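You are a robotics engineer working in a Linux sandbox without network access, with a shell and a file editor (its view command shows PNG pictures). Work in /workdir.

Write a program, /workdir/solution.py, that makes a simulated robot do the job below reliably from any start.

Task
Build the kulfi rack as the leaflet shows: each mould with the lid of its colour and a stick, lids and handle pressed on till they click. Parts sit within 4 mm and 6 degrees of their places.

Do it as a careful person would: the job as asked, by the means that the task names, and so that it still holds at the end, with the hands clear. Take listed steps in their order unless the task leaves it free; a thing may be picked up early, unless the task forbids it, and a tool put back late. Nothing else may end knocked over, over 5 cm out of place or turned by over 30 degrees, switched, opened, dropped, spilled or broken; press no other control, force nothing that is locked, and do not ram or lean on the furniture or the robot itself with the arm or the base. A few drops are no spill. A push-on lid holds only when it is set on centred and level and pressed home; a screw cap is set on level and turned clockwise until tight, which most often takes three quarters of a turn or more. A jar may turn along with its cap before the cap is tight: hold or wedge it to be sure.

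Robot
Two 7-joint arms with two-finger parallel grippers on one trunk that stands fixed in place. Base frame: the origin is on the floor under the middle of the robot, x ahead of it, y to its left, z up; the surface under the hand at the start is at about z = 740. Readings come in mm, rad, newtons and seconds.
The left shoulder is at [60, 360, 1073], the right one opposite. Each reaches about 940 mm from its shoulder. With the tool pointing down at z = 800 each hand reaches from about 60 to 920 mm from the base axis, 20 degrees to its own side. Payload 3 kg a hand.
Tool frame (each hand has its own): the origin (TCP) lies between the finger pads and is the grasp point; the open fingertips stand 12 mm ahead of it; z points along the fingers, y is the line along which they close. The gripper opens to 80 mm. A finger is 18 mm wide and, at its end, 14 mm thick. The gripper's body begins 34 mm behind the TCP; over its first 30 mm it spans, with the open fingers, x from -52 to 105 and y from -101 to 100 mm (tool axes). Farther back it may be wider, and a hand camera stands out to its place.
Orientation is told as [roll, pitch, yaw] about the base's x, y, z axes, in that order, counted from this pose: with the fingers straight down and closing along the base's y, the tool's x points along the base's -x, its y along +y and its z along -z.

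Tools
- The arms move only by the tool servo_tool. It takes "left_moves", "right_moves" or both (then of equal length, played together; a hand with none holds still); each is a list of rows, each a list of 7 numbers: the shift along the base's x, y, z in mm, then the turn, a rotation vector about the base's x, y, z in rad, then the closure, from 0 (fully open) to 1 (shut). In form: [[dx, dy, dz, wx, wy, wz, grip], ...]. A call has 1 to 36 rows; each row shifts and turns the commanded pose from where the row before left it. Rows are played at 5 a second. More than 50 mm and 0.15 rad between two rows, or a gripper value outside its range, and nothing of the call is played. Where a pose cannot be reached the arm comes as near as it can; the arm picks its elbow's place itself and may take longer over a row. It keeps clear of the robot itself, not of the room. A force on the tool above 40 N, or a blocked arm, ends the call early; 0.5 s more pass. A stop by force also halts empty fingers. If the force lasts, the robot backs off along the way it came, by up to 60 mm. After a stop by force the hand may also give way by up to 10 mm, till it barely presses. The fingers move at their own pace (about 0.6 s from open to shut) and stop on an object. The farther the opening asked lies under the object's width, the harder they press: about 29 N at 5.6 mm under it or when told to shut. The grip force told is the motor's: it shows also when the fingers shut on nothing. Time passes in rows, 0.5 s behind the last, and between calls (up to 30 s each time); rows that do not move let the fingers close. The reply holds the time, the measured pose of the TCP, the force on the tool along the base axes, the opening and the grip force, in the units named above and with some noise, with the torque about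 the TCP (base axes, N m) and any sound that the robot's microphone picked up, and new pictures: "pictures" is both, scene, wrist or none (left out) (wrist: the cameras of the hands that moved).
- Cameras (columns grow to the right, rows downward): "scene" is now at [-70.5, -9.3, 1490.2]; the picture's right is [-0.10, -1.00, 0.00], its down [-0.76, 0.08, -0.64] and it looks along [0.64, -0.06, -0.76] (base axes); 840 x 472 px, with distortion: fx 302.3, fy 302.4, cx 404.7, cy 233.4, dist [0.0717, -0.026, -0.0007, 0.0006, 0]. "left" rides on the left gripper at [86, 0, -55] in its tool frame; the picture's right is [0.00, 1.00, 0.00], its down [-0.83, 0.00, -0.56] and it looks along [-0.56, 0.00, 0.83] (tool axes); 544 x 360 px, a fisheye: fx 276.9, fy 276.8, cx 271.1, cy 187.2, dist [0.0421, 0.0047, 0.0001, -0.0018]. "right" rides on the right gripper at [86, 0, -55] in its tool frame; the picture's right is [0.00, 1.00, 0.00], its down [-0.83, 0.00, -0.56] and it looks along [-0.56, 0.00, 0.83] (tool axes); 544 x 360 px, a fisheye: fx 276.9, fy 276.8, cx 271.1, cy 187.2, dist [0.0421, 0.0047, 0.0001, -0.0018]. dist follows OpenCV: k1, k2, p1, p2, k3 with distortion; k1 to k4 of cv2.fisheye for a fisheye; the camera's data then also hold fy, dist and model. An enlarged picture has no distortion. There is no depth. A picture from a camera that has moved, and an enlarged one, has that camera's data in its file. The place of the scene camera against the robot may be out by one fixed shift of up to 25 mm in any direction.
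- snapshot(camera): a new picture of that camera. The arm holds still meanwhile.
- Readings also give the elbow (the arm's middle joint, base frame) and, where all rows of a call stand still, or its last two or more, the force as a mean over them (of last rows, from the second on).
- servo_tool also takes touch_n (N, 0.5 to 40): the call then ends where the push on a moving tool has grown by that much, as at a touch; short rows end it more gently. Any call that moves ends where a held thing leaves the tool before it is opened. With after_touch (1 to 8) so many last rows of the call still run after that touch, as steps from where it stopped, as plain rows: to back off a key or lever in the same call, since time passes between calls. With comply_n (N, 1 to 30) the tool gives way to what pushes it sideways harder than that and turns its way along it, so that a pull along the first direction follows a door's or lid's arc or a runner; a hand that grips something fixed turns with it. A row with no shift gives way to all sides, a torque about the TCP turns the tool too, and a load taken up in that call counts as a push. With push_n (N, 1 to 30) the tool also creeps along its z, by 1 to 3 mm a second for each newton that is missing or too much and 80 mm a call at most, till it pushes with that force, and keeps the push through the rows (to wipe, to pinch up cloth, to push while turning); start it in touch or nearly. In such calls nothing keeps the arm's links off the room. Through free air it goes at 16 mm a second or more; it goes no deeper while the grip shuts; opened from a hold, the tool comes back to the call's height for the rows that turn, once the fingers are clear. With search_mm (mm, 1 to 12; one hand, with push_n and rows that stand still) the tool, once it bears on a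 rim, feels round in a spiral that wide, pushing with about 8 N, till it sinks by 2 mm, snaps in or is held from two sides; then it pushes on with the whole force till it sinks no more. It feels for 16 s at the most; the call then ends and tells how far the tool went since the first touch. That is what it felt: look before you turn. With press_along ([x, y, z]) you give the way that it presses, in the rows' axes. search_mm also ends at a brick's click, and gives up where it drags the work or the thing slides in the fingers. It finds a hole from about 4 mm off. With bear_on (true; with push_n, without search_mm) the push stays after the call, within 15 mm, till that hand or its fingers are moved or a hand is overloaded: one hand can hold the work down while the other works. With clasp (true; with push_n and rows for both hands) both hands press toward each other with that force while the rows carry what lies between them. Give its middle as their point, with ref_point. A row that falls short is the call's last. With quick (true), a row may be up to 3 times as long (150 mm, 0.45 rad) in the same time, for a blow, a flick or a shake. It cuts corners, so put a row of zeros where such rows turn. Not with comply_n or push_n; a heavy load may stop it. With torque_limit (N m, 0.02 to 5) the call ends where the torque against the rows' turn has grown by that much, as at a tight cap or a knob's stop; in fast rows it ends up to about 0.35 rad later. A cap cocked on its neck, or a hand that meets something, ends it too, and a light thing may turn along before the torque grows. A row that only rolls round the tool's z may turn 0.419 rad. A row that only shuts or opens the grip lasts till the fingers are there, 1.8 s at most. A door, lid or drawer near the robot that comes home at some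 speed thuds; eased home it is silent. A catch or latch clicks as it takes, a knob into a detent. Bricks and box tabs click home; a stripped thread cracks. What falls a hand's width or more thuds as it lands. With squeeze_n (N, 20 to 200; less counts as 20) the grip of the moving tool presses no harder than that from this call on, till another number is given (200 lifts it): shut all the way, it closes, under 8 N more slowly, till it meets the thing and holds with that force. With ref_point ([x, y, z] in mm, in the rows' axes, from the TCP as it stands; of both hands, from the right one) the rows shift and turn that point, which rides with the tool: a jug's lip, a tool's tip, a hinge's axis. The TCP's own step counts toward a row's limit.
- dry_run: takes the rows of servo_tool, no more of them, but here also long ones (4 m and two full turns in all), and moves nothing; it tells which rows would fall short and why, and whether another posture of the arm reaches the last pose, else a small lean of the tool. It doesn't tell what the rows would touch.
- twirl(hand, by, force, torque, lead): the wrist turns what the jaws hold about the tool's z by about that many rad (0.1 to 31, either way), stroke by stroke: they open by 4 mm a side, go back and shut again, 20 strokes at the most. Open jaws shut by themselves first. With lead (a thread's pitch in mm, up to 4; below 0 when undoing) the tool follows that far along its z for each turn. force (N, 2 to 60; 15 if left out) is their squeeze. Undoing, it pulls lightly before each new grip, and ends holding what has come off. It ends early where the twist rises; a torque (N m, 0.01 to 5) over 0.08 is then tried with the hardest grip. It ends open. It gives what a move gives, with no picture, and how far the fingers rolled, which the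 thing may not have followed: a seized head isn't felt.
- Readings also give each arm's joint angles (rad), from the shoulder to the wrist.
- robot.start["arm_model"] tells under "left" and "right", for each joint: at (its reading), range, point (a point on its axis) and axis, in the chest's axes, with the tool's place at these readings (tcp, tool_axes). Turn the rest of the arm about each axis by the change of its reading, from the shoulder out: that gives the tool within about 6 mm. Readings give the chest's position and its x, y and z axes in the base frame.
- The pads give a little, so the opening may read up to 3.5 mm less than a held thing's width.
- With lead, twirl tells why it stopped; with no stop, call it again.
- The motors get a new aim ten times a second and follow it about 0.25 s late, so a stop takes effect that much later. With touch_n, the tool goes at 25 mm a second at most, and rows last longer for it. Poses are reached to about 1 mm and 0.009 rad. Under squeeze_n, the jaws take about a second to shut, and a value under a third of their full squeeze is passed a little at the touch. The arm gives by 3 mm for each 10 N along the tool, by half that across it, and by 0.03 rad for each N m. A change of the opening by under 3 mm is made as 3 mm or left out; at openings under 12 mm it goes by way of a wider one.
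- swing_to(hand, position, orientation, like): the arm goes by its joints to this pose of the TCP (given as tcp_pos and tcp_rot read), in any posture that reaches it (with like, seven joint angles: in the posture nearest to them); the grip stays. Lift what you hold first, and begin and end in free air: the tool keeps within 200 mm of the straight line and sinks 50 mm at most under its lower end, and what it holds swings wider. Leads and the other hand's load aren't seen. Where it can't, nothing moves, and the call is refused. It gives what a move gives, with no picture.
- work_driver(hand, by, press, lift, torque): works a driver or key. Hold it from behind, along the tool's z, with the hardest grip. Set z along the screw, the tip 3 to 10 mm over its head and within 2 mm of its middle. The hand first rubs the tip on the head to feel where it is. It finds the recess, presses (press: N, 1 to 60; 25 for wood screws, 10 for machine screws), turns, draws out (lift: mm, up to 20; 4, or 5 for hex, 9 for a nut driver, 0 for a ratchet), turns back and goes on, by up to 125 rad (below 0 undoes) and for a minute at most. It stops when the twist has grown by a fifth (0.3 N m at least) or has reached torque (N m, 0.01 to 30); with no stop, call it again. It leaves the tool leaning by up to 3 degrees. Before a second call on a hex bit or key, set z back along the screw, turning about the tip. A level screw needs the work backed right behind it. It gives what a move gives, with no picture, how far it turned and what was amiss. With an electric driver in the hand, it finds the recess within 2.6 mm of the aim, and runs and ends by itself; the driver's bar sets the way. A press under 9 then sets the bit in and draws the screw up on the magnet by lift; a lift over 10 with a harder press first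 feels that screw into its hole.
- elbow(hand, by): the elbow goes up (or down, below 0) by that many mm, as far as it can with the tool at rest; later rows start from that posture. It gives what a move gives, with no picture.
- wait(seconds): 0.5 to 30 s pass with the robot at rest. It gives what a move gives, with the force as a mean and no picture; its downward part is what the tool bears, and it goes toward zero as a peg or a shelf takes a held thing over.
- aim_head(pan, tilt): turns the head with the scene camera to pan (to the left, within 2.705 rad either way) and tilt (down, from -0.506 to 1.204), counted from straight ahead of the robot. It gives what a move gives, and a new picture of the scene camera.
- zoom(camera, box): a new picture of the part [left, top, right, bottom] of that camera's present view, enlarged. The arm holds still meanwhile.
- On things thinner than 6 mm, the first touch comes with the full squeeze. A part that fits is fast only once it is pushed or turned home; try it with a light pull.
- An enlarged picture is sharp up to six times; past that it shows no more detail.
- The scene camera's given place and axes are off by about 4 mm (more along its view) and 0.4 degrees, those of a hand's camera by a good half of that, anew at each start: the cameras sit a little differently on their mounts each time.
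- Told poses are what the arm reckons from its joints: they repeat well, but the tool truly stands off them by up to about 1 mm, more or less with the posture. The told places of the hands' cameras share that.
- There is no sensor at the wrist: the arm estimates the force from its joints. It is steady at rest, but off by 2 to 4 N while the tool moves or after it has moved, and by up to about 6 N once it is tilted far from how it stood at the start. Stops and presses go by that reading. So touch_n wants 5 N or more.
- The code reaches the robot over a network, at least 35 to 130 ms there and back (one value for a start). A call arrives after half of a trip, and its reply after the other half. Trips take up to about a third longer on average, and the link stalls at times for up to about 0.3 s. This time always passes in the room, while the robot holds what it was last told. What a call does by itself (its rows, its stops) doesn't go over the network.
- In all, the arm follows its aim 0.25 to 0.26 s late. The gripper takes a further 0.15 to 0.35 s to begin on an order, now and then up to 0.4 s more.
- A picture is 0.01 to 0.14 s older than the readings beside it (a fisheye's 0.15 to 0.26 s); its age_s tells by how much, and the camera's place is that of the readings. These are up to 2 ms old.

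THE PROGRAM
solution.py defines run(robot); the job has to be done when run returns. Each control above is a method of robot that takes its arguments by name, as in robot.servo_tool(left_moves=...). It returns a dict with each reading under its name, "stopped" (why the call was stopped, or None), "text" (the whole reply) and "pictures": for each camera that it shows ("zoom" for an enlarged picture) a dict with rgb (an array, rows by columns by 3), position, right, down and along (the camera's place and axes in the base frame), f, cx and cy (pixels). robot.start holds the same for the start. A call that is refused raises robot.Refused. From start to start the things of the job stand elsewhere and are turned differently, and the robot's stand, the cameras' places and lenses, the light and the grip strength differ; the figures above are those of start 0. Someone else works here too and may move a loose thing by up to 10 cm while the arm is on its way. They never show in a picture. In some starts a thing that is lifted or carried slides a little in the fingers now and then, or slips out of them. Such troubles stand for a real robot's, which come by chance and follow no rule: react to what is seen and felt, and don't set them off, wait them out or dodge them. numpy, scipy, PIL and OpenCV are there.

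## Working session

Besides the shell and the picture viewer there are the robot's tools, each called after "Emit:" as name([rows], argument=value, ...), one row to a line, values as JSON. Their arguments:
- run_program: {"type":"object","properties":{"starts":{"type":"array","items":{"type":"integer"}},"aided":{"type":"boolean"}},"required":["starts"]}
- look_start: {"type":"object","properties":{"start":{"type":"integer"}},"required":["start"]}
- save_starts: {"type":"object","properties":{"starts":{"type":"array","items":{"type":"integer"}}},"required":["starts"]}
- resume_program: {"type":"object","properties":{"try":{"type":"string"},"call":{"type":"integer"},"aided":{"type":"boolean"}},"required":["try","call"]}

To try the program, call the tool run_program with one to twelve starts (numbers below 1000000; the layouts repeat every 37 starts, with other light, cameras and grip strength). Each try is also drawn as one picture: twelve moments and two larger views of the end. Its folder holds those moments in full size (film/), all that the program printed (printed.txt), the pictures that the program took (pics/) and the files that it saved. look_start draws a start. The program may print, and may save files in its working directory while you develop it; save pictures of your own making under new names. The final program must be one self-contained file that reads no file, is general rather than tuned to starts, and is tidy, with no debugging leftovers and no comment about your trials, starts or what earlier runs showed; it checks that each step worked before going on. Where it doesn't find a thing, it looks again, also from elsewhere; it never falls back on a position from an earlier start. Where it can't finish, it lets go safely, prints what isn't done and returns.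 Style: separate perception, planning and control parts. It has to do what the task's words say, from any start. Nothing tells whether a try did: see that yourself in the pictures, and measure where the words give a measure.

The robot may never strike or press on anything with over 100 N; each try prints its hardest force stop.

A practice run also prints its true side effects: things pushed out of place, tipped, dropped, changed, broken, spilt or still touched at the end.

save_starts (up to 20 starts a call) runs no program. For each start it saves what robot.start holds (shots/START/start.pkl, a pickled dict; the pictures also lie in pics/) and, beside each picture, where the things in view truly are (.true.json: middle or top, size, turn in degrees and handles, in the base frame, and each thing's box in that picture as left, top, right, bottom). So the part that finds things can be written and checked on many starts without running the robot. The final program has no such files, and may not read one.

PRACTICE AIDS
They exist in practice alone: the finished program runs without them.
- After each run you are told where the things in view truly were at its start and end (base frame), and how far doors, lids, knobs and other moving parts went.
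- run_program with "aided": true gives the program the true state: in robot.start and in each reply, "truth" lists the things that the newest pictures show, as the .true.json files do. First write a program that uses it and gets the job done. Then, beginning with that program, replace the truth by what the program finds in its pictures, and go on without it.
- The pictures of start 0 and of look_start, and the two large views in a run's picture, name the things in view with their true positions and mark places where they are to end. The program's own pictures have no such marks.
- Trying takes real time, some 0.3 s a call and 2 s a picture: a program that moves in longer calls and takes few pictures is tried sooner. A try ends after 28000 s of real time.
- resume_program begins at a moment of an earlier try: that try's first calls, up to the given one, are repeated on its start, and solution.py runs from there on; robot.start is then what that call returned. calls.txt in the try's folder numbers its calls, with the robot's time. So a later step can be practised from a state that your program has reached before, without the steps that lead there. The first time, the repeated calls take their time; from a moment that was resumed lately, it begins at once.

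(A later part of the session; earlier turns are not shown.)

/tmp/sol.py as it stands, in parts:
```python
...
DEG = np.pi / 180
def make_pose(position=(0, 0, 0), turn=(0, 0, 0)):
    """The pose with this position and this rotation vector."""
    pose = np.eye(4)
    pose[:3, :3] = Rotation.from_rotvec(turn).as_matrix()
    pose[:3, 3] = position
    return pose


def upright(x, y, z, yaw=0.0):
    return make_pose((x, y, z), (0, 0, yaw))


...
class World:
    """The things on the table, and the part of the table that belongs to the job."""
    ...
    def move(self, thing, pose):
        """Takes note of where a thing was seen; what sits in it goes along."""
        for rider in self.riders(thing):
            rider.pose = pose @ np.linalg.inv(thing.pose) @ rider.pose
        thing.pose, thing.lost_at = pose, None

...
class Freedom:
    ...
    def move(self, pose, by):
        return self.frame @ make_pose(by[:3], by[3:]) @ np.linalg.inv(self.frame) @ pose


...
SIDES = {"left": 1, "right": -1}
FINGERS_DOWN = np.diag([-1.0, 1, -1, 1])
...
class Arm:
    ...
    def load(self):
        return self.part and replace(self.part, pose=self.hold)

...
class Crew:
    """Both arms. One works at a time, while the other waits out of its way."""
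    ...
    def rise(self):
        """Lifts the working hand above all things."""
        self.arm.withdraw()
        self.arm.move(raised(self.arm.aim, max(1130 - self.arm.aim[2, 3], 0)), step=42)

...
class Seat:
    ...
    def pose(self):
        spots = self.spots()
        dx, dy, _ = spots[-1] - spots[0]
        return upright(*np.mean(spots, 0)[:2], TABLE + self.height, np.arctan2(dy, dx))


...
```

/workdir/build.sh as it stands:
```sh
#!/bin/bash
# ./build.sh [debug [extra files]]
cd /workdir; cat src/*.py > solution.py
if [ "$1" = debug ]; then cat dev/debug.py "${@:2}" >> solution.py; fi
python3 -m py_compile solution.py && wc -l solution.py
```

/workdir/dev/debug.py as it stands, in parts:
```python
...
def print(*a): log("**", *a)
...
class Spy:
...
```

```bash
cd /workdir; cat src/g_job.py dev/debug.py; cat dev/fits.py dev/jt.py dev/util.py dev/last.py
```

```text
# ======================================================================================
# The job
# ======================================================================================

EASY = 60       # the highest cost of a transfer that is taken without looking for a better way


@dataclass(eq=False)
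class Seat:
    """A place in the rack, with the things that fit it and the one that was put there.

    It lies on its supports (the base or other seats), that far along the first and at that height.
    """
    name: str
    kind: Kind
    choices: list
    supports: list
    height: float
    along: float = 0.0
    part: Thing = None
    patience: int = 7

    @property
    def bearers(self):
        return [it.part if isinstance(it, Seat) else it for it in self.supports]

    @property
    def ready(self):
        """Whether the bearers are known to be in place."""
        return all(it and not it.lost and (it.carrier or it.shape is BASE) for it in self.bearers)

    def spots(self):
        """Where each bearer meets the part."""
        spots = [it.middle + self.along * facing_away(it.pose)[:3, 0] for it in self.bearers]
        return [np.r_[spot[:2], TABLE + self.height + self.kind.depth] for spot in spots]

    def pose(self):
        spots = self.spots()
        dx, dy, _ = spots[-1] - spots[0]
        return upright(*np.mean(spots, 0)[:2], TABLE + self.height, np.arctan2(dy, dx))


def leaflet_steps(world):
    """The seats of each step of the leaflet."""
    posts = [Seat(f"{side} post", POSTS, world.all_of(POST), world.all_of(BASE), 10, x)
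             for side, x in zip(SIDES, PIN_PLACES)]
    deck = Seat("deck", DECKS, world.all_of(DECK), posts, 58)
    moulds, lids, sticks = [], [], []
    for colour, x in MOULD_PLACES.items():
        moulds.append(Seat(f"{colour} mould", MOULDS, world.all_of(MOULD, colour), [deck], 10, x))
        lids.append(Seat(f"{colour} lid", LIDS, world.all_of(LID, colour), moulds[-1:], 87.5))
        sticks.append(Seat(f"{colour} stick", STICKS, world.all_of(STICK), lids[-1:], 15))
    handle = Seat("handle", HANDLES, world.all_of(HANDLE), posts, 63)
    return [posts, [deck], moulds, lids, sticks, [handle]]


class Builder:
    """Takes the parts to their seats, step by step, and tries again what did not work."""

    def __init__(self, robot):
        self.world = World()
        self.crew = Crew(robot, self.world)
        self.observer = Observer(robot, self.crew)
        self.steps, self.failures = [], Counter()

    def build(self):
        self.observer.survey()
        self.steps = leaflet_steps(self.world)
        while seats := self.due_seats():
            seats = [seat for seat in seats if seat.patience > 0 and seat.ready]
            if not seats:
                raise Setback("the next step can't be done")
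            self.attempt(seats)

    def due_seats(self):
        """The empty seats of the first step that is not done, once all things are looked for."""
        with contextlib.suppress(Setback):
            self.observer.find_missing()
        for seat in itertools.chain(*self.steps):
            if seat.part and not seat.part.carrier:
                seat.part = None
        empty = [[seat for seat in step if not seat.part] for step in self.steps]
        return next(filter(None, empty), [])

    def attempt(self, seats):
        """Tries to bring one part to one of these seats, or nearer to that."""
        seat, plan = seats[0], None
        try:
            seat, plan = self.choose(seats)
            if seat.kind is HANDLES:
                self.measure_pins(seat)
            self.pick(seat.kind, plan)
            if plan.aside:
                self.put_down(seat.kind, plan.goal)
            else:
                self.put_in(seat)
        except Setback as why:
            print(f"{seat.name}: {why}")
            if plan and not isinstance(why, Slip):
                self.failures[plan.thing, plan.side, plan.grip] += 1
            self.free_hand()
        seat.patience -= 1

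    # ------------------------------------------------------------ choosing

    def transfers(self, seat, rests):
        """The transfers that serve a seat, the best first; with rests, also by way of one."""
        seated = [other.part for other in itertools.chain(*self.steps)]
        kind, goal, plans = seat.kind, seat.pose(), []
        for thing in seat.choices:
            if thing not in seated and not thing.lost:
                obstacles = self.crew.obstacles(thing)
                goals = [(0, goal), *(plan_rests(self.world, kind, thing, goal, obstacles)
                                      if rests else ())]
                plans += [plan_transfers(kind, thing, pose, obstacles, self.failures, onward)
                          for onward, pose in goals]
        return heapq.merge(*plans, key=by_cost)

    def choose(self, seats):
        """The first seat with an easy transfer; failing that, the first with any."""
        for rests, seat in itertools.product((False, True), seats):
            for plan in itertools.islice(self.transfers(seat, rests), 12):
                if plan.cost > EASY and not rests:
                    break
                if self.can_do(seat.kind, plan):
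                    return seat, plan
                self.failures[plan.thing, plan.side, plan.grip] += 0.5
        self.crew.untwist()
        raise Setback("no part can be brought there")

    def can_do(self, kind, plan):
        """Whether the arm reaches every pose of a transfer."""
        self.crew.take(plan.side)
        entry, lookout = way_in(plan.thing, plan.pick)
        onward = self.crew.route(entry, raised(plan.place.tool, kind.hover),
                                 replace(plan.thing, pose=plan.hold), plan.thing)
        return self.crew.can_travel(lookout, entry, plan.pick.tool, entry, *onward, plan.place.tool)

    def placing(self, kind, goal, spin=None):
        """A reach that brings the held part to a goal, with this spin or the best."""
        arm = self.crew.arm
        spun = kind if spin is None else replace(kind, spins=spin[None])
        reaches = plan_placings(arm.side, spun, arm.grip, arm.hold, arm.aim, goal,
                                self.crew.obstacles())
        for reach in itertools.islice(reaches, 8):
            if spin is not None or self.crew.can_travel(raised(reach.tool, kind.hover), reach.tool):
                return reach
        raise Setback(f"the {arm.part.name} can't be set there as it is held")

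    # ------------------------------------------------------------ handling

    def measure_pins(self, seat):
        """Measures the posts beforehand, since they hardly show past the held handle."""
        for post, spot in zip(seat.bearers, seat.spots()):
            if self.observer.look_out(spot, side=self.crew.arm.side):
                self.observer.sight(post, 4)

    def pick(self, kind, plan):
        arm, thing, grip = self.crew.arm, plan.thing, plan.grip
        arm.opening = max(grip.opening, 50)
        self.crew.travel(way_in(thing, plan.pick)[1])
        if thing.carrier:
            self.observer.sight(thing.carrier, 10)
        self.observer.sight(thing, 4 if thing.carrier else 13)
        reach = next(plan_picks(arm.side, replace(kind, spins=plan.pick.spin[None]), grip,
                                thing.pose, self.crew.obstacles(thing)), None)
        if reach is None:
            raise Setback(f"the fingers have no room at the {thing.name}")
        try:
            self.reach_in(thing, grip, reach)
            arm.grasp(thing, grip, reach.spin)
        except Setback:
            thing.miss()
            raise
        way = reach.way if reach.way[2] > 0.9 else UP
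        arm.way_out = way, shifted(reach.tool, (48 if way is UP else SWEEP) * way)
        arm.withdraw()

    def reach_in(self, thing, grip, reach):
        """Brings the open fingers round a thing; round a thin one, they feel for the table."""
        arm, entry = self.crew.arm, way_in(thing, reach)[0]
        arm.opening = grip.opening
        arm.go_to(entry)
        arm.way_out = reach.way, entry
        arm.close_in(reach.tool, touch=10, step=5, way=reach.way)
        if arm.ahead_of(reach.tool, reach.way) > 3:
            raise Setback(f"the fingers met something on the way to the {thing.name}")
        if table_gaps(reach.tool, grip.opening)[0] < 1:
            arm.close_in(raised(reach.tool, -4), touch=6, step=1)
            arm.move(raised(arm.pose, 0.7), step=5)
        else:
            arm.go_to(reach.tool, within=0.8)

    def put_in(self, seat):
        """Sets the held part in its seat, lets go and checks that it stays there."""
        arm, thing = self.crew.arm, self.crew.arm.part
        for tries_left in (2, 1, 0):
            try:
                self.observer.find_missing()
                reach = self.hover_over(seat)
                self.insert(seat.kind, reach.tool)
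                break
            except Setback as why:
                if not tries_left or isinstance(why, Slip):
                    raise
                print(f"{seat.name}: {why}")
                arm.withdraw()
        self.release(reach, seat.pose())
        if thing.lost or not thing.is_at(seat.pose()):
            raise Setback(f"the {thing.name} did not stay in its seat")
        seat.part, thing.carrier = thing, self.world.all_of(BASE)[0]

    def hover_over(self, seat):
        """Holds the part over its seat and measures both; gives the reach that joins them."""
        if not seat.ready:
            raise Setback("what is to bear it is out of place")
        reach = self.placing(seat.kind, seat.pose())
        self.crew.travel(raised(reach.tool, seat.kind.hover))
        if seat.kind is HANDLES:
            self.observer.look_at_hold()
            self.observer.check_rack()
        else:
            self.observer.line_up(seat.bearers, seat.spots())
        return self.placing(seat.kind, seat.pose(), reach.spin)

    def insert(self, kind, goal):
        """Lowers the held part into its seat, feeling for it if need be, and presses it home."""
        arm = self.crew.arm
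        arm.go_to(raised(goal, kind.depth + 6), within=0.5)
        arm.way_out, arm.snapped = (UP, raised(goal, kind.hover)), False
        if kind.depth < 25 or not arm.close_in(raised(goal, 8), touch=9, step=5):
            arm.close_in(raised(goal, -4), touch=9, step=2)
        if arm.ahead_of(goal) > kind.slack and not (kind.snaps and arm.snapped):
            arm.feel_for_hole(12)
        if arm.ahead_of(goal) > kind.slack + 0.5 and not (kind.snaps and arm.snapped):
            raise Setback(f"the {arm.part.name} does not go in")
        for force in (20, 27, 33) if kind.snaps else ():
            if not arm.snapped:
                arm.close_in(raised(goal, -4 - 0.35 * force), touch=force, step=1.5)
                arm.move(raised(arm.pose, 0.5), step=5)
        if kind.snaps and not arm.snapped:
            raise Setback(f"the {arm.part.name} does not click")
        arm.move(raised(arm.pose, 0.5), step=5)

    def release(self, reach, pose):
        """Lets the held part go at this pose, draws back and looks where it is."""
        arm, thing = self.crew.arm, self.crew.arm.part
        arm.let_go(pose)
        entry, lookout = way_in(thing, replace(reach, tool=arm.aim))
        arm.way_out = reach.way, entry
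        arm.withdraw()
        arm.move(lookout, step=20)
        if not self.observer.sees_in_place(thing):
            thing.miss()
            self.observer.find_missing()

    def put_down(self, kind, pose):
        """Sets the held part down outside the rack."""
        arm = self.crew.arm
        reach = self.placing(kind, pose)
        self.crew.travel(raised(reach.tool, kind.hover))
        self.observer.look_at_hold()
        reach = self.placing(kind, pose, reach.spin)
        arm.go_to(raised(reach.tool, 40))
        arm.way_out = UP, arm.aim
        if not arm.close_in(raised(reach.tool, 6), touch=9, step=5):
            arm.close_in(raised(reach.tool, -4), touch=7, step=2)
        if arm.ahead_of(reach.tool) > 14:
            raise Setback(f"something is in the way of the {arm.part.name}")
        arm.move(raised(arm.pose, 0.5), step=5)
        self.release(reach, pose)

    def free_hand(self):
        """Draws the working hand back, and puts what it holds where it was or on a free place."""
        arm = self.crew.arm
        with contextlib.suppress(Setback):
            arm.withdraw()
        if arm.part:
            thing, kind = arm.part, KINDS[arm.part.shape]
            free = rest_poses(self.world, kind, thing, thing.pose, self.crew.obstacles())
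            for pose in [thing.pose, *itertools.islice(free, 6)]:
                with contextlib.suppress(Setback):
                    if arm.part:
                        self.put_down(kind, pose)
        if arm.part:
            thing = arm.part
            with contextlib.suppress(Slip):
                arm.close_in(upright(0, 0, TABLE), touch=8, step=5)
                arm.let_go(arm.carried.pose)
                thing.miss()
            self.crew.rise()

    def finish(self):
        """Takes the hands away and tells what is left to do."""
        with contextlib.suppress(Setback):
            self.free_hand()
            self.crew.park()
        undone = [seat.name for seat in itertools.chain(*self.steps) if not seat.part]
        if undone or not self.steps:
            print("Not done:", ", ".join(undone) or "the whole rack")
        else:
            print("The rack is built.")


def run(robot):
    builder = Builder(robot)
    try:
        builder.build()
    except Setback as why:
        print("Giving up:", why)
    finally:
        builder.finish()


# ---- practice logging (never part of the final program)
import builtins, json, os, pickle, time, traceback
np.set_printoptions(precision=1, suppress=True, linewidth=200)
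LOG = open("log.txt", "w"); STATE = {"t": 0, "n": 0, "truth": [], "pic": 0}
def log(*a): builtins.print("%5.0f" % STATE["t"], *a, file=LOG, flush=True)
def print(*a): log("**", *a)
JOINTS = []
class Spy:
    def __init__(s, r): s.r = r; s.start = r.start; s.Refused = r.Refused
    def __getattr__(s, name):
        def call(**k):
            out = getattr(s.r, name)(**k); STATE["n"] += 1; STATE["t"] = out.get("time_s") or STATE["t"]
            if out.get("pictures"):
                T = out.get("truth") or []; STATE["truth"] = T["things"] if isinstance(T, dict) else T
                for p in out["pictures"].values(): p["_truth"] = STATE["truth"]; p["_call"] = STATE["n"]
            extra = [l for l in out["text"].split("\n") if not l.startswith(("left_", "right_", "time_s", "chest", "head pan", "pictures", "truth", "left joints", "right joints"))]
            extra = [l.replace("the force on the tool changed by as much as was asked", "TOUCH").split("; the commanded pose")[0] for l in extra if not l.startswith("stops so far")]
            if name == "servo_tool":
                h = "left" if "left_moves" in k else "right"; JOINTS.append((STATE["n"], h, out[h + "_tcp_pos"], out[h + "_tcp_rot"], out[h + "_joint angles"], out[h + "_elbow"], out[h + "_wrist_torque"], out[h + "_finger_force"]))
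                log("   #%d" % STATE["n"], h[0], len(k[h + "_moves"]), {a: b for a, b in k.items() if "moves" not in a} or "", np.array(out[h + "_tcp_pos"]), np.degrees(out[h + "_tcp_rot"]), "F", np.array(out[h + "_wrist_force"]), "gap", out[h + "_finger_gap"], *extra)
            elif name not in ("zoom", "snapshot") and "every row is in reach" not in out["text"]: log("   #%d" % STATE["n"], name, *extra)
            return out
        return call
FITS = []
_measure = measure
def measure(views, thing, freedom, others=(), tries=3):
    fit = _measure(views, thing, freedom, others, tries)
    new = replace(thing, pose=fit.pose); key = thing.name.split()[-1]
    T = [t for t in views[0].picture.get("_truth", []) if t["name"].endswith(key) and thing.colour in t["name"]]
    mid = carry(fit.pose, (0, 0, {"post": 34, "deck": 2.5, "mould": 42.5, "lid": 9.5, "stick": 62.5, "base": 13}.get(key, 0)))
    t = min(T, key=lambda t: np.linalg.norm(t["centre"] - mid)) if T else None
    who = traceback.extract_stack()[-2].name
    log(" fit%d" % len(FITS), who, thing.name, "q%.2f" % fit.quality, "d", new.middle - thing.middle, "lean %.1f" % (lean_of(fit.pose) / DEG), "dyaw %.1f" % (wrap(yaw_of(fit.pose) - yaw_of(thing.pose)) / DEG), *(("ERR", mid - t["centre"], "tilt", t["tilt"]) if t else ()))
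    FITS.append(dict(name=thing.name, colour=thing.colour, calls=[v.picture["_call"] for v in views], cams=[v.pose for v in views], positions=[np.array(v.picture["position"]) for v in views], fs=[v.picture["f"] for v in views], cxs=[(v.picture["cx"], v.picture["cy"]) for v in views], before=thing.pose, pose=fit.pose, q=fit.quality, freedom=(freedom.frame, freedom.ranges, freedom.sigmas), truth=t,
                     others=[(o.name, o.pose) for o in others], fingers=[[(f.pose, f.gap) for f in v.fingers] for v in views],
                     riders=[(o.name, np.linalg.inv(o.carrier.pose) @ o.pose) for o in STATE["world"].things if o.carrier and o.carrier.name == thing.name and o.lost_at is None]))
    return fit
def wrap_method(cls, name, before=None, after=None):
    old = getattr(cls, name)
    def new(self, *a, **k):
        if before: before(self, *a, **k)
        out = old(self, *a, **k)
        if after: after(self, out, *a, **k)
        return out
    setattr(cls, name, new)
def tag(p): return "%s%+d%s:%.0f%s" % (p.side[0], round(np.degrees(np.arctan2(p.grip.pose[2, 0], -p.grip.pose[2, 2]))), "/" if p.pick.way[2] < 1 else "", p.cost, " ASIDE %s" % p.goal[:3, 3] if p.aside else "")
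wrap_method(Builder, "build", before=lambda s: STATE.update(world=s.world, builder=s))
wrap_method(Builder, "choose", after=lambda s, out, seats: log("STEP", out[0].name, tag(out[1]), out[1].thing.middle))
wrap_method(Observer, "locate", before=lambda s, t: log("** locate", t.name, t.lost_at), after=lambda s, out, t: log("** located", t.name, out, t.middle, "lean %.0f" % (lean_of(t.pose) / DEG)))
wrap_method(Observer, "calibrate", after=lambda s, out, side, deck: log("CAL", side, s.crew.arms[side].correction[:3, 3], Rotation.from_matrix(s.crew.arms[side].correction[:3, :3]).as_rotvec() / DEG, "head", s.head.shift))
wrap_method(Crew, "untwist", before=lambda s: log("** untwist", s.arm.side, np.degrees(s.arm.joints)))
_run = run
def run(robot):
    t0 = time.time()
    try: _run(Spy(robot))
    except Exception: log("** CRASH", traceback.format_exc()); builtins.print(traceback.format_exc()[-700:])
    pickle.dump(FITS, open("fits.pkl", "wb")); pickle.dump(JOINTS, open("joints.pkl", "wb")); log("real %.0f s" % (time.time() - t0)); LOG.close()
    builtins.print(*[l[:110] for l in open("log.txt").read().splitlines() if "**" in l][-6:], sep="\n")
from util import *
import pickle, os
def shape_of(S,name):
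    return dict(post=S.POST,deck=S.DECK,mould=S.MOULD,lid=S.LID,stick=S.STICK,base=S.BASE,handle=S.HANDLE,holder=S.HOLDER,leaflet=S.LEAFLET,prop=S.LEAFLET_PROP,wall=S.WALL,tray=S.TRAY)[name.split()[-1]]
_idx={}
def views_of(S,run,f):
    if run not in _idx:
        _idx[run]=[(p,json.load(open(p))) for p in sorted(glob.glob(run+'/pics/*.json')) if 'true' not in p]
    out=[]
    for n,(pos,ff,cam) in enumerate(zip(f['positions'],f['fs'],f['cams'])):
        c=[(np.abs(np.array(d['position'])-pos).sum()+abs(d['f']-ff)+(abs(d['cx']-f['cxs'][n][0])+abs(d['cy']-f['cxs'][n][1])),p) for p,d in _idx[run]]
        c.sort(key=lambda a:a[0]); best=[p for e,p in c if e<c[0][0]+1e-6]
        v=S.View(load(best[min(n,len(best)-1)][:-5]),fingers=[S.Fingers(*x) for x in f['fingers'][n]]); v.pose=cam; out.append(v)
    return out
def others_of(S,f): return [S.Thing(n,shape_of(S,n),p) for n,p in f['others']]
def get(S,run,i):
    f=pickle.load(open(run+'/fits.pkl','rb'))[i]; W=S.World(); t=W.add(f['name'],shape_of(S,f['name']),f['pose'],f['colour'])
    for n,p in f['riders']: W.add(n,shape_of(S,n),t.pose@p,carrier=t)
    return f,views_of(S,run,f),W.assembly(t),others_of(S,f)
if __name__=='__main__':
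    S=module(); ims=[]
    for a in sys.argv[1:]:
        if 'start' in a: run='/workdir/runs/'+a; continue
        f,vs,t,o=get(S,run,int(a))
        for v in vs: ims.append(draw(S,v,[(t,o)],2,'%s %s %s q%.2f'%(run.split('start')[1],a,t.name,f['q']),crop=490))
    sheet(ims,3)
import pickle,sys,numpy as np
np.set_printoptions(precision=0,suppress=True,linewidth=200)
J=pickle.load(open(f'/workdir/runs/{sys.argv[1]}/joints.pkl','rb')); last={}
a,b=int(sys.argv[2]),int(sys.argv[3])
for n,h,p,rot,q,e,tq,ff in J:
    q=np.degrees(q)
    if a<=n<=b and (h not in last or abs(q-last[h]).max()>12): print(n,h[0],np.array(p),np.degrees(rot),q,np.array(e)); last[h]=q
import sys, json, glob, types, numpy as np, cv2
sys.path.insert(0,'/workdir')
def source(upto='z'):
    return ''.join(open(f).read() for f in sorted(glob.glob('/workdir/src/*.py')) if f.split('/')[-1][0]<=upto)
def module(upto='z'):
    m=types.ModuleType('sol'); sys.modules['sol']=m; open('/tmp/sol.py','w').write(source(upto))
    exec(compile(source(upto),'/tmp/sol.py','exec'),m.__dict__); return m
def load(p):
    p=p[:-4] if p.endswith('.png') else p
    d=json.load(open(p+'.json')); d={k:(np.array(v) if isinstance(v,list) else v) for k,v in d.items()}
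    d['rgb']=cv2.imread(p+'.png')[:,:,::-1].copy(); return d
def draw(S,view,items,k=1,text='',crop=False):
    """items: (thing, others)"""
    im=cv2.resize(view.rgb[:,:,::-1].astype(np.uint8),None,fx=k,fy=k,interpolation=cv2.INTER_CUBIC); allp=[]
    for t,o in items:
        P,n=S.visible_edges(view,t,o)
        uv=(view.project(S.carry(t.pose,P))+0.5)*k-0.5; allp.append(uv)
        for u in uv: cv2.circle(im,(int(round(u[0]*16)),int(round(u[1]*16))),14,(255,255,0),-1,cv2.LINE_AA,4)
    if crop and len(np.vstack(allp)):
        a=np.vstack(allp); c=(a.min(0)+a.max(0))/2; h=(a.max(0)-a.min(0)).max()/2+15
        im=cv2.getRectSubPix(im,(int(2*h),int(2*h)),tuple(map(float,c)))
    if crop: im=cv2.resize(im,(crop,crop),interpolation=cv2.INTER_AREA)
    cv2.putText(im,text,(3,14),0,0.5,(0,0,0),3); cv2.putText(im,text,(3,14),0,0.5,(0,255,255),1)
    return im
def sheet(ims,cols,out='/tmp/m.png',w=None):
    if w: ims=[cv2.resize(i,(w,int(w*i.shape[0]/i.shape[1])),interpolation=cv2.INTER_AREA) for i in ims]
    h=max(i.shape[0] for i in ims); w=max(i.shape[1] for i in ims); rows=-(-len(ims)//cols)
    M=np.zeros((rows*h,cols*w,3),np.uint8)
    for n,i in enumerate(ims): M[n//cols*h:n//cols*h+i.shape[0],n%cols*w:n%cols*w+i.shape[1]]=i
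    cv2.imwrite(out,M)
np.set_printoptions(precision=2,suppress=True,linewidth=170)
# last.py run:n ... shows the n-th last wide pictures
from util import *
ims=[]
for a in sys.argv[1:]:
    r,pat,n=a.split(':'); p=sorted(glob.glob(f'/workdir/runs/{r}/pics/*{pat}*.png'))[int(n)]
    im=cv2.imread(p); im=cv2.resize(im,(500,int(500*im.shape[0]/im.shape[1])),interpolation=cv2.INTER_AREA)[:400]
    cv2.putText(im,r[4:]+' '+p.split('/')[-1],(3,14),0,0.5,(0,255,255),1); ims.append(im)
sheet(ims,3)
```

```bash
cd /workdir/dev; cat t16.py; cat t6.py; ls; ls ../runs | tail -5; ls ../shots/3; python3 -c "
import json;d=json.load(open('../shots/3/pics/'+sorted(f for f in __import__('os').listdir('../shots/3/pics') if 'scene.true' in f)[0]));print(type(d));T=d['things'] if isinstance(d,dict) else d
for t in T: print(t['name'],t.get('centre'),t.get('size'))"
```

```text
from t6 import *
ims=[]
for i in map(int,sys.argv[1:]):
    W,th=layout(i)
    v=S.View(load(f'/workdir/shots/{i}/pics/000_scene.png'))
    # top-down rectified
    xs,ys=np.meshgrid(np.arange(1100,0,-2.2),np.arange(800,-800,-2.2),indexing='ij')
    P=np.stack([xs,ys,xs*0+740],-1); uv=v.project(P).astype(np.float32)
    im=cv2.remap(v.rgb[:,:,::-1].astype(np.uint8).copy(),uv,None,cv2.INTER_LINEAR)
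    im[abs(W.overhang(P))<1.5]=(0,0,255)
    cv2.putText(im,str(i),(3,14),0,0.5,(0,255,255),1)
    ims.append(im)
sheet(ims,2)
from util import *
import time, itertools, heapq
from collections import Counter
S=module('d')
def layout(i):
    T=[]
    for c in('scene','left','right'):
        U=json.load(open(f'/workdir/shots/{i}/pics/000_{c}.true.json')); U=U['things'] if isinstance(U,dict) else U
        T+=[u for u in U if not any(u['centre']==t['centre'] for t in T)]
    W=S.World(); th={}
    for t in T:
        n=t['name']; c=t['centre']; z=t['foot_top_z'][0]; y=np.radians(t['yaw']); k=n.split()[-1]
        sh={'base':S.BASE,'post':S.POST,'deck':S.DECK,'mould':S.MOULD,'lid':S.LID,'stick':S.STICK}[k]
        P=S.upright(c[0],c[1],z,y)
        if k in('base','deck'): P=S.facing_away(P)
        name=n.split()[0]+' '+k if k in('mould','lid') else k+str(sum(q.startswith(k) for q in th)) if k in('post','stick') else k
        th[name]=W.add(name,sh,P,n.split()[0] if k in('mould','lid') else '')
    tray=S.raised(th['deck'].pose,-20); th['tray']=W.add('tray',S.TRAY,tray); th['handle']=W.add('handle',S.HANDLE,tray@S.make_pose(S.HANDLE_STAND))
    st=[t for t in W.things if t.shape is S.STICK]; po=[t for t in W.things if t.shape is S.POST]
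    if len(po)==2 and st:
        a,b=po[0].pose[:3,3],po[1].pose[:3,3]; H=S.upright(*(a+b)[:2]/2,740,np.arctan2(*(b-a)[1::-1]))
        if S.inside_frame(H,st[0].pose[:3,3])[1]<0: H=H@S.upright(0,0,0,np.pi)
        th['holder']=W.add('holder',S.HOLDER,H)
    L=np.array(json.load(open('/workdir/dev/leaf37.json'))[str(i)])
    th['leaflet']=W.add('leaflet',S.LEAFLET,L); W.add('prop',S.LEAFLET_PROP,L); W.add('wall',S.WALL,L@S.make_pose((0,245 if i in (13,33) else 215,0)))
    W.mark_out(); return W,th
def steps(th):
    b=th['base'].pose; at=lambda x,z:b@S.make_pose((x,0,z))
    return [('post0',S.POSTS,at(-122,10)),('post1',S.POSTS,at(122,10)),('deck',S.DECKS,at(0,58))]+[(c+' mould',S.MOULDS,at(x,10)) for c,x in S.MOULD_PLACES.items()]+[(c+' lid',S.LIDS,at(x,87.5)) for c,x in S.MOULD_PLACES.items()]+[('stick%d'%k,S.STICKS,at(x,15)) for k,x in enumerate(S.MOULD_PLACES.values())]+[('handle',S.HANDLES,at(0,63))]
def tag(p): return '%s%+d%s:%.0f'%(p.side[0],round(np.degrees(np.arctan2(p.grip.pose[2,0],-p.grip.pose[2,2]))),'/' if p.pick.way[2]<1 else '',p.cost)
def plan(W,kind,t,goal):
    obs=S.Obstacles(W.others(t)); p=next(S.plan_transfers(kind,t,goal,obs,Counter()),None)
    if p and p.cost<70: return tag(p)
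    rests=S.plan_rests(W,kind,t,goal,obs)
    r=next(heapq.merge(*[S.plan_transfers(kind,t,pose,obs,Counter(),c) for c,pose in rests],key=S.by_cost),None)
    return '[%s %d R%s]'%(p and tag(p),len(rests),r and tag(r))
if __name__=='__main__':
  for i in map(int,sys.argv[1:]):
    try: W,th=layout(i)
    except KeyError as e: print(i,'missing',e); continue
    t0=time.time(); out=[]
    for n,kind,goal in steps(th):
        if n not in th: out.append('?'); continue
        out.append(plan(W,kind,th[n],goal)); th[n].pose=goal
    print(i,' '.join(out),'%.0fs'%(time.time()-t0),flush=True)
cal.json
debug.py
dims.py
fits.py
jt.py
last.py
leaf.json
leaf37.json
lib0.py
lib1.py
rect.py
scene.json
src_v1
t10.py
t11.py
t12.py
t13.py
t14.py
t15.py
t16.py
t17.py
t2.py
t3.py
t4.py
t5.py
t6.py
t7.py
t8.py
t9.py
t_cal.py
util.py
x_dry.py
x_post.py
x_skip.py
018_start9
019_start8
020_start35
021_start2
021_start5
pics
start.pkl
<class 'dict'>
kulfi rack base [640.0, -87.0, 753.0] [276.0, 84.0, 26.0]
rack post [471.0, -239.0, 782.0] [18.0, 18.0, 68.0]
rack post [454.0, -309.0, 782.0] [18.0, 18.0, 68.0]
holed deck [535.0, 9.0, 762.0] [272.0, 54.0, 5.0]
orange kulfi mould [705.0, 120.0, 782.0] [41.0, 41.0, 85.0]
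bamboo stick [514.0, -231.0, 810.0] [5.0, 5.0, 125.0]
green kulfi mould [783.0, 153.0, 782.0] [41.0, 41.0, 85.0]
bamboo stick [506.0, -266.0, 810.0] [5.0, 5.0, 125.0]
pink kulfi mould [813.0, 69.0, 782.0] [41.0, 41.0, 85.0]
bamboo stick [497.0, -301.0, 810.0] [5.0, 5.0, 125.0]
purple kulfi mould [675.0, 187.0, 782.0] [41.0, 41.0, 85.0]
bamboo stick [488.0, -336.0, 810.0] [5.0, 5.0, 125.0]
orange mould lid [302.0, -194.0, 749.0] [47.0, 47.0, 19.0]
green mould lid [382.0, -221.0, 749.0] [47.0, 47.0, 19.0]
pink mould lid [548.0, -390.0, 749.0] [47.0, 47.0, 19.0]
purple mould lid [402.0, -132.0, 749.0] [47.0, 47.0, 19.0]
```

```bash
cd /workdir; grep -E "STEP|\*\*|CAL|real" runs/021_start2/log.txt | cut -c1-170; grep -E "STEP|\*\*|CAL|real" runs/021_start5/log.txt | cut -c1-170
```

```text
   66 CAL right [-2.1 -0.6  5.7] [ 0.1 -0.1 -0. ] head [  3.1   4.6 -26. ]
  102 CAL left [-0.6 -0.1  1. ] [0.2 0.1 0.1] head [  4.7   4.  -26. ]
  124 STEP left post l-21:15 [ 577.4 -181.6  781.5]
  169 STEP right post r-28:11 [ 638.2 -142.4  781.5]
  214 STEP deck l-18/:22 [586.7 161.2 764.5]
  231 ** deck: the deck can't be set there as it is held
  231 ** deck: the deck can't be set there as it is held
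  231 ** deck: the deck can't be set there as it is held
  244 ** untwist left [ 126.5  -42.4 -113.9  132.8  -67.3   28.2   17.1]
  251 STEP deck l-14/:22 [586.9 162.1 764.8]
  296 STEP orange mould l+7:2 [816.5 248.1 782.4]
  325 STEP green mould l+21:5 [867.4 310.2 782.7]
  360 STEP pink mould l+7:3 [754.6 314.2 782.7]
  392 STEP purple mould l+21:7 [872.9 202.1 782.4]
  426 STEP orange lid l+0:2 [412.4 -72.7 749.6]
  462 STEP green lid l+0:2 [486.5 -15.2 749.6]
  506 ** untwist right [-152.2   81.3  141.4  144.8  -40.9  108.9    5.2]
  512 STEP pink lid r-7:1 [ 485.  -137.3  749.6]
  546 STEP purple lid r+0:1 [554.5 -74.2 749.6]
  584 STEP orange stick l-21:6 [ 674.1 -166.7  810.4]
  627 STEP green stick r-21:3 [ 583.3 -226.2  810.3]
  669 ** green stick: the stick does not go in
  686 STEP pink stick r-7:1 [ 613.  -206.1  810.4]
  718 STEP purple stick r+0:1 [ 641.8 -186.4  810.4]
  757 STEP handle l+7:2 [618.8 128.4 804.1]
  808 ** The rack is built.
  808 real 702 s
   66 CAL right [ 1.9 -0.9  2.4] [-0.1 -0.  -0.1] head [ -2.5  11.  -18.9]
  105 CAL left [ 0.8 -0.  -5.2] [0.2 0.1 0. ] head [ -2.6  11.4 -18.9]
  140 STEP left post r-21:9 [ 609.4 -239.9  781.8]
  174 STEP right post r-21:10 [ 610.  -168.2  781.8]
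  218 STEP deck l-24:18 [419.7  24.4 764.5]
  260 ** untwist left [ -19.9   70.2   77.3   83.5  -50.6   96.8 -132.1]
  268 STEP orange mould l+0:1 [544.6 274.3 782.6]
  298 STEP green mould l+0:1 [650.7 322.1 782.5]
  327 STEP pink mould l+7:2 [444.1 276.3 782.7]
  359 STEP purple mould l+0:2 [568.1 364.8 782.6]
  400 ** untwist right [-150.4   82.9  141.3  144.6  -41.8  110.3    6.8]
  406 STEP orange lid r+7:4 [ 401.9 -259.7  749.7]
  439 STEP green lid r+0:2 [ 424.5 -186.5  749.6]
  471 STEP pink lid r+0:1 [ 508.3 -259.6  749.7]
  503 STEP purple lid r+0:1 [ 533.2 -182.4  749.7]
  532 STEP orange stick r+0:2 [ 651.9 -259.7  810.6]
  565 STEP green stick r+0:1 [ 650.5 -223.9  810.4]
  597 STEP pink stick r+0:1 [ 649.7 -188.1  810.2]
  629 STEP purple stick r+0:0 [ 648.9 -152.1  810.2]
  663 STEP handle l+0:2 [464.9  15.9 803.7]
  672 ** handle: the post is not where it was
  672 ** locate base [589.2  39.1 756.9]
  696 ** located base True [589.9  40.  756.5] lean 0
  696 ** locate post [566.6 -81.3 783.9]
  723 ** located post True [566.3 -83.3 784.8] lean 4
  730 STEP handle l-7:2 [464.9  15.9 803.7]
  777 ** The rack is built.
  777 real 662 s
```

```bash
cd /workdir/dev; python3 t16.py 2 5 13 1; python3 jt.py 021_start2 0 150
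```

```text
1 l [ 606.  322. 1130.] [-0. -0.  0.] [  5.  -2.  -1. 112.   0.  70.   4.] [ 130.  355. 1392.]
3 l [ 250.  560. 1160.] [ 0. -0.  0.] [-14. -58. -22. 149. -18.  87. -25.] [-168.  333. 1305.]
4 r [ 497. -207. 1130.] [0. 0. 0.] [ 13. -17.   5. 128.   2.  69.  18.] [  45. -356. 1399.]
6 r [ 250. -560. 1160.] [0. 0. 0.] [ -8. -60. -25. 148. -22.  89. -21.] [-179. -360. 1295.]
12 r [576. 118. 975.] [-0.  0. 80.] [ 37.  32.   7.  87.  -5.  61. -34.] [ 244. -208. 1296.]
15 r [613. 131. 975.] [  0.   0. 140.] [ 31.  41.  15.  73. -11.  67. -94.] [ 278. -203. 1258.]
18 r [545. 143. 976.] [ 0. -0. 20.] [48. 32. -2. 88.  1. 60. 25.] [ 221. -188. 1299.]
21 r [552. 183. 976.] [ -0.   0. -40.] [ 57.  39. -13.  76.   9.  66.  83.] [ 218. -150. 1267.]
24 r [ 251. -560. 1160.] [ 0. -0. -0.] [ 21. -77. -38. 146. -38. 104.   0.] [-195. -513. 1209.]
26 l [565. 197. 976.] [  0.  -0. -60.] [ 24.   4.  -6. 129.   1.  47. -42.] [ 159.  326. 1382.]
29 l [605. 196. 975.] [   0.    0. -120.] [  19.   10.   -2.  121.    1.   49. -104.] [ 189.  319. 1370.]
32 l [545. 162. 976.] [ 0. -0. -0.] [ 27.   3.  -5. 130.   0.  47.  22.] [ 151.  322. 1384.]
35 l [624. 162. 975.] [  -0.    0. -177.] [  16.   14.    4.  114.   -1.   51. -157.] [ 211.  312. 1358.]
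40 l [682. 101. 975.] [  0.   0. -60.] [ 32.  27. -11.  95.   6.  58. -41.] [ 253.  259. 1316.]
45 l [728. 339. 975.] [  0.   0. -40.] [ 19.  27. -19.  97.  10.  58. -45.] [ 272.  318. 1318.]
49 l [477.  25. 975.] [  0.   0. -80.] [ 40.   5.  -1. 128.  -0.  48. -41.] [ 145.  291. 1381.]
55 l [ 595. -143.  975.] [  0.   0. -60.] [ 46.  39.  -3.  76.   2.  65. -18.] [ 247.  175. 1267.]
58 l [ 578. -181.  837.] [ -0. -21. -42.] [51. 45. -5. 95.  6. 19.  1.] [ 242.  145. 1238.]
68 l [791. 152. 835.] [ -0. -21.  15.] [ 39.  52. -26.  89.  15.  27.  27.] [ 311.  204. 1212.]
78 l [ 250.  560. 1160.] [-0. -0.  0.] [ 12. -71. -35. 147. -33.  98.  -6.] [-200.  464. 1242.]
80 r [ 639. -143.  837.] [ -0. -28. -42.] [ 52.  34. -29. 118. -26.  24.  94.] [ 236. -200. 1296.]
89 r [615. -15. 865.] [  0. -28.  67.] [-20.  45.  48. 117. -39.  14. -17.] [ 327. -391. 1259.]
100 r [ 250. -560. 1160.] [-0.  0.  0.] [-152.   81.  141.  145.  -41.  109.    5.] [-184. -547. 1184.]
102 l [573. 175. 871.] [ -0. -17. -45.] [ 147.  -24. -133.  137.  -32.   14.   -7.] [ 245.  409. 1338.]
104 l [573. 176. 826.] [ -0. -17. -45.] [ 150.  -32. -139.  133.  -50.   12.    7.] [ 279.  425. 1306.]
105 l [587. 162. 765.] [ -0. -17. -45.] [ 143.  -53. -133.  123.  -81.   22.   26.] [ 325.  481. 1220.]
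121 l [573. 175. 872.] [  0. -18. -45.] [ 127.  -42. -114.  133.  -67.   28.   17.] [ 262.  506. 1284.]
123 l [ 573.  175. 1131.] [  0. -18. -45.] [100. -42. -70. 124. -41.  59.   3.] [ 170.  532. 1328.]
126 l [576. 174. 872.] [  0. -14. -45.] [  9.  16.  11. 136.  12.  16. -37.] [ 220.  319. 1354.]
129 l [588. 162. 765.] [  0. -14. -45.] [ 11.  34.  10. 129.  10.   5. -37.] [ 297.  301. 1290.]
136 l [648. 113. 902.] [  -0.  -14. -148.] [  -3.   34.   27.   99.   -4.   59. -124.] [ 300.  335. 1293.]
137 l [703.  68. 852.] [ -0. -14. 134.] [   6.   56.   30.   70.  -30.   76. -187.] [ 355.  287. 1192.]
149 l [817. 248. 869.] [  -0.    7. -172.] [  -6.   51.   21.   76.  -23.   50. -152.] [ 356.  363. 1212.]
```

View /tmp/m.png

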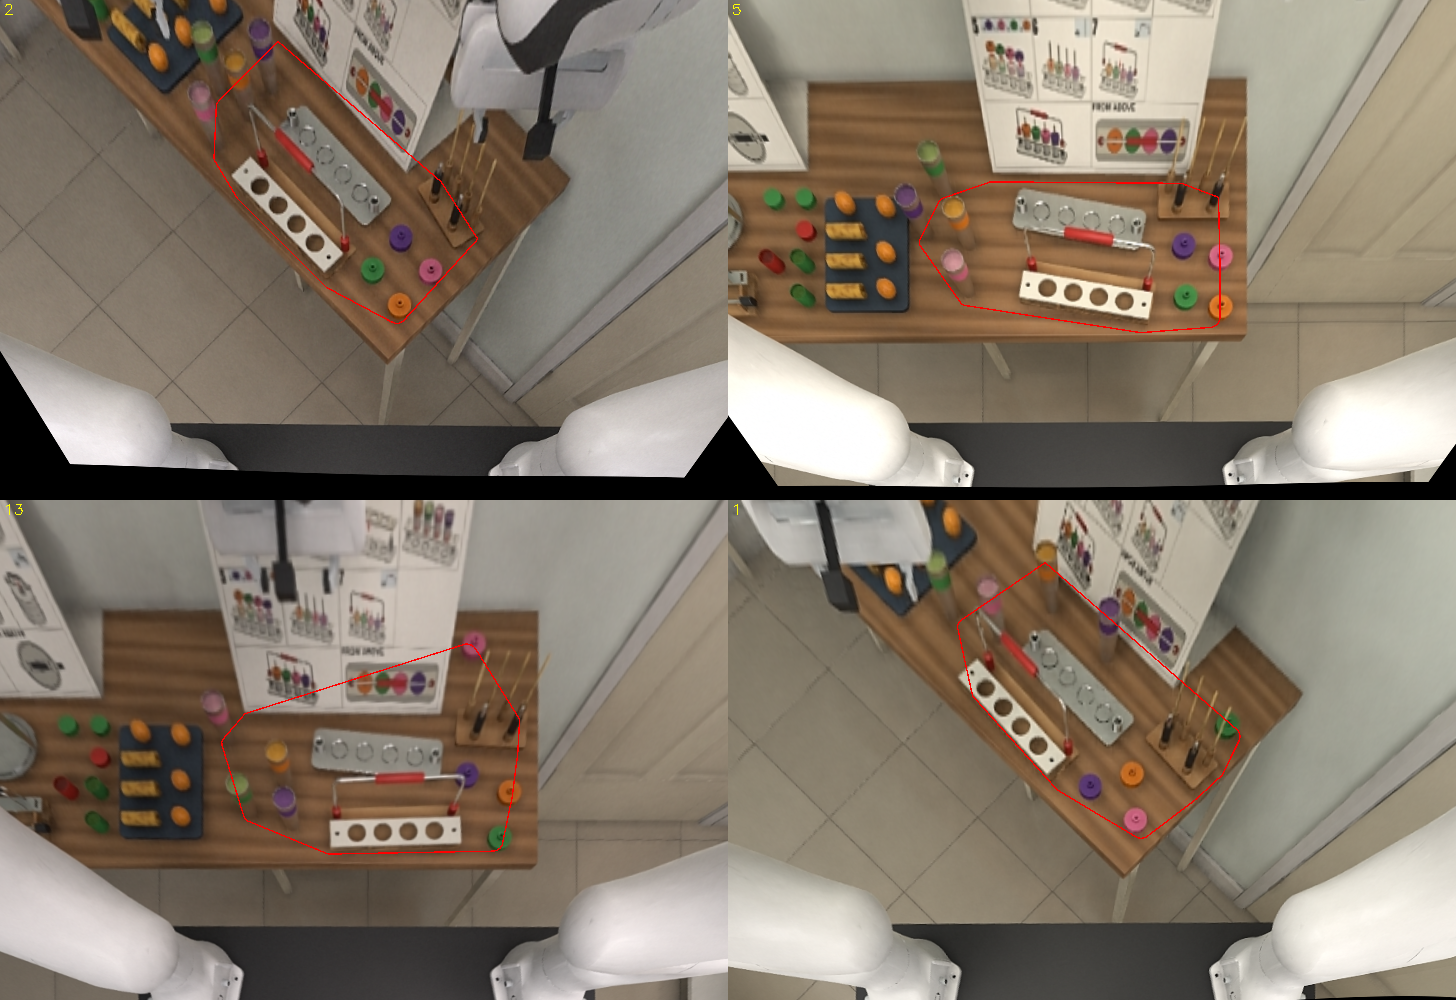

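```bash
cd /workdir; cat > dev/x_room.py <<'EOF'
def run(robot):
    w = World(); crew = Crew(Spy(robot), w)
    for pan in (-1.3, 0, 1.3):
        robot.aim_head(pan=pan, tilt=0.0)
    robot.aim_head(pan=robot.start["head pan, tilt"][0], tilt=robot.start["head pan, tilt"][1])
    for side, arm in crew.arms.items():
        crew.arm = arm; crew.rise()
        P = make_pose((360, 460 * SIDES[side], 1400)) @ FINGERS_DOWN
        arm.move(P, step=42); builtins.print(side, np.degrees(arm.joints), arm.pose[:3, 3])
    robot.snapshot(camera="scene")
    for side, arm in crew.arms.items():
        P = make_pose((360, 460 * SIDES[side], 1400)) @ FINGERS_DOWN
        for x, y, z, yaw in ((600, -240 * SIDES[side], 1130, 0), (500, -150 * SIDES[side], 1050, 60 * -SIDES[side]), (700, 200 * SIDES[side], 1050, 150 * -SIDES[side]), (450, 100 * SIDES[side], 1050, 70 * SIDES[side])):
            G = upright(x, y, z, yaw * DEG) @ FINGERS_DOWN
            m = arm.move(G, step=42); a = np.degrees(arm.joints)
            arm.move(P, step=42); builtins.print(side[0], round(m), a.round(), np.degrees(arm.joints).round())
EOF
./build.sh debug dev/x_room.py
```

```text
2292 solution.py
```

Emit:
run_program(starts=[2,5])

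```text
start 2: the program ran to its end; ended at 116 s after 25 calls; force stops 0; side effects: none; picture: runs/022_start2/film.png
truly, at the start (base frame, mm): kulfi rack base middle [702.0, 68.0, 753.0], turned -136.0 degrees; rack post middle [638.0, -142.0, 782.0], turned -148.0 degrees; rack post middle [577.0, -181.0, 782.0], turned -148.0 degrees; holed deck middle [586.0, 162.0, 762.0], turned -135.0 degrees; orange kulfi mould middle [816.0, 249.0, 782.0], turned -162.0 degrees; bamboo stick middle [675.0, -166.0, 810.0], turned -148.0 degrees; green kulfi mould middle [867.0, 310.0, 782.0], turned -9.0 degrees; bamboo stick middle [644.0, -186.0, 810.0], turned -148.0 degrees; pink kulfi mould middle [754.0, 315.0, 782.0], turned 54.0 degrees; bamboo stick middle [614.0, -205.0, 810.0], turned -148.0 degrees; purple kulfi mould middle [872.0, 203.0, 782.0], turned 14.0 degrees; bamboo stick middle [583.0, -224.0, 810.0], turned -148.0 degrees; orange mould lid middle [412.0, -72.0, 749.0], turned 168.0 degrees; green mould lid middle [487.0, -15.0, 749.0], turned -89.0 degrees; pink mould lid middle [485.0, -136.0, 749.0], turned -103.0 degrees; purple mould lid middle [555.0, -74.0, 749.0], turned -134.0 degrees
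truly, at the end (base frame, mm): kulfi rack base middle [702.0, 68.0, 753.0], turned -136.0 degrees; rack post middle [638.0, -142.0, 782.0], turned -148.0 degrees; rack post middle [577.0, -181.0, 782.0], turned -148.0 degrees; holed deck middle [586.0, 162.0, 762.0], turned -135.0 degrees; orange kulfi mould middle [816.0, 249.0, 782.0], turned -162.0 degrees; bamboo stick middle [675.0, -166.0, 810.0], turned -148.0 degrees; green kulfi mould middle [867.0, 310.0, 782.0], turned -9.0 degrees; bamboo stick middle [644.0, -186.0, 810.0], turned -148.0 degrees; pink kulfi mould middle [754.0, 315.0, 782.0], turned 54.0 degrees; bamboo stick middle [614.0, -205.0, 810.0], turned -148.0 degrees; purple kulfi mould middle [872.0, 203.0, 782.0], turned 14.0 degrees; bamboo stick middle [583.0, -224.0, 810.0], turned -148.0 degrees; orange mould lid middle [412.0, -72.0, 749.0], turned 168.0 degrees; green mould lid middle [487.0, -15.0, 749.0], turned -89.0 degrees; pink mould lid middle [485.0, -136.0, 749.0], turned -103.0 degrees; purple mould lid middle [555.0, -74.0, 749.0], turned -134.0 degrees
left [ -0.6 -32.6  -9.9  99.6  -5.7 112.5 -11.1] [ 360.   460.5 1399.3]
right [  5.2 -33.2 -12.9  99.2  -7.6 113.1  -8.6] [ 359.4 -459.9 1400.5]
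l 69 [ 40.  54.  23.  25. -19. 103.  50.] [  5. -33. -13.  99.  -8. 113.  -9.]
l 0 [32. 24. 21. 90. -9. 67. -5.] [  5. -33. -12.  99.  -7. 113.  -9.]
l 0 [  28.   21.  -16.   94.    6.   66. -140.] [  5. -33. -13.  99.  -8. 113.  -9.]
l 0 [ -2. -15.  34. 135.  10.  58.  96.] [  5. -33. -13.  99.  -8. 113.  -8.]
r 68 [ 41.  53.  20.  25. -17. 102.  49.] [  7. -33. -14.  99.  -8. 113.  -8.]
r 1 [35. 24. 18. 90. -8. 67. -6.] [  7. -33. -14.  99.  -8. 113.  -8.]
r 1 [  30.   21.  -19.   94.    8.   66. -140.] [  8. -33. -14.  99.  -9. 113.  -8.]
r 1 [  1. -14.  32. 135.   9.  58.  97.] [  7. -34. -14.  99.  -8. 113.  -8.]

start 5: the program ran to its end; ended at 114 s after 25 calls; force stops 0; side effects: none; picture: runs/022_start5/film.png
truly, at the start (base frame, mm): kulfi rack base middle [590.0, 39.0, 753.0], turned -101.0 degrees; rack post middle [610.0, -167.0, 782.0], turned -90.0 degrees; rack post middle [610.0, -239.0, 782.0], turned -90.0 degrees; holed deck middle [420.0, 25.0, 762.0], turned -100.0 degrees; orange kulfi mould middle [545.0, 275.0, 782.0], turned -52.0 degrees; bamboo stick middle [650.0, -149.0, 810.0], turned -90.0 degrees; green kulfi mould middle [651.0, 323.0, 782.0], turned 30.0 degrees; bamboo stick middle [650.0, -185.0, 810.0], turned -90.0 degrees; pink kulfi mould middle [444.0, 277.0, 782.0], turned 163.0 degrees; bamboo stick middle [650.0, -221.0, 810.0], turned -90.0 degrees; purple kulfi mould middle [568.0, 365.0, 782.0], turned 117.0 degrees; bamboo stick middle [650.0, -257.0, 810.0], turned -90.0 degrees; orange mould lid middle [403.0, -259.0, 749.0], turned -142.0 degrees; green mould lid middle [425.0, -186.0, 749.0], turned -95.0 degrees; pink mould lid middle [509.0, -259.0, 749.0], turned 146.0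 degrees; purple mould lid middle [534.0, -182.0, 749.0], turned 18.0 degrees
truly, at the end (base frame, mm): kulfi rack base middle [590.0, 39.0, 753.0], turned -101.0 degrees; rack post middle [610.0, -167.0, 782.0], turned -90.0 degrees; rack post middle [610.0, -239.0, 782.0], turned -90.0 degrees; holed deck middle [420.0, 25.0, 762.0], turned -100.0 degrees; orange kulfi mould middle [545.0, 275.0, 782.0], turned -52.0 degrees; bamboo stick middle [650.0, -149.0, 810.0], turned -90.0 degrees; green kulfi mould middle [651.0, 323.0, 782.0], turned 30.0 degrees; bamboo stick middle [650.0, -185.0, 810.0], turned -90.0 degrees; pink kulfi mould middle [444.0, 277.0, 782.0], turned 163.0 degrees; bamboo stick middle [650.0, -221.0, 810.0], turned -90.0 degrees; purple kulfi mould middle [568.0, 365.0, 782.0], turned 117.0 degrees; bamboo stick middle [650.0, -257.0, 810.0], turned -90.0 degrees; orange mould lid middle [403.0, -259.0, 749.0], turned -142.0 degrees; green mould lid middle [425.0, -186.0, 749.0], turned -95.0 degrees; pink mould lid middle [509.0, -259.0, 749.0], turned 146.0 degrees; purple mould lid middle [534.0, -182.0, 749.0], turned 18.0 degrees
left [  2.9 -32.9 -11.6  99.3  -6.8 112.9  -9.5] [ 360.1  459.3 1400.1]
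right [ -2.  -32.5  -9.1  99.5  -5.3 112.6 -11.7] [ 359.8 -460.2 1399.6]
l 68 [ 41.  53.  20.  26. -16. 102.  49.] [  4. -33. -12.  99.  -7. 113.  -9.]
l 0 [ 32.  25.  21.  90. -10.  67.  -5.] [  3. -33. -12.  99.  -7. 113. -10.]
l 0 [  25.   21.  -13.   94.    5.   66. -139.] [  4. -33. -12. 100.  -7. 112.  -9.]
l 0 [ -3. -15.  36. 135.  10.  57.  96.] [  4. -33. -12. 100.  -7. 113.  -9.]
r 68 [ 40.  54.  24.  25. -19. 103.  50.] [  8. -33. -14.  99.  -8. 113.  -8.]
r 1 [34. 24. 19. 90. -8. 67. -6.] [  7. -33. -14.  99.  -8. 113.  -8.]
r 0 [  30.   21.  -19.   94.    8.   66. -140.] [  8. -34. -14.  99.  -9. 113.  -8.]
r 1 [  1. -14.  32. 135.   9.  57.  97.] [  8. -33. -14.  99.  -8. 113.  -8.]
```

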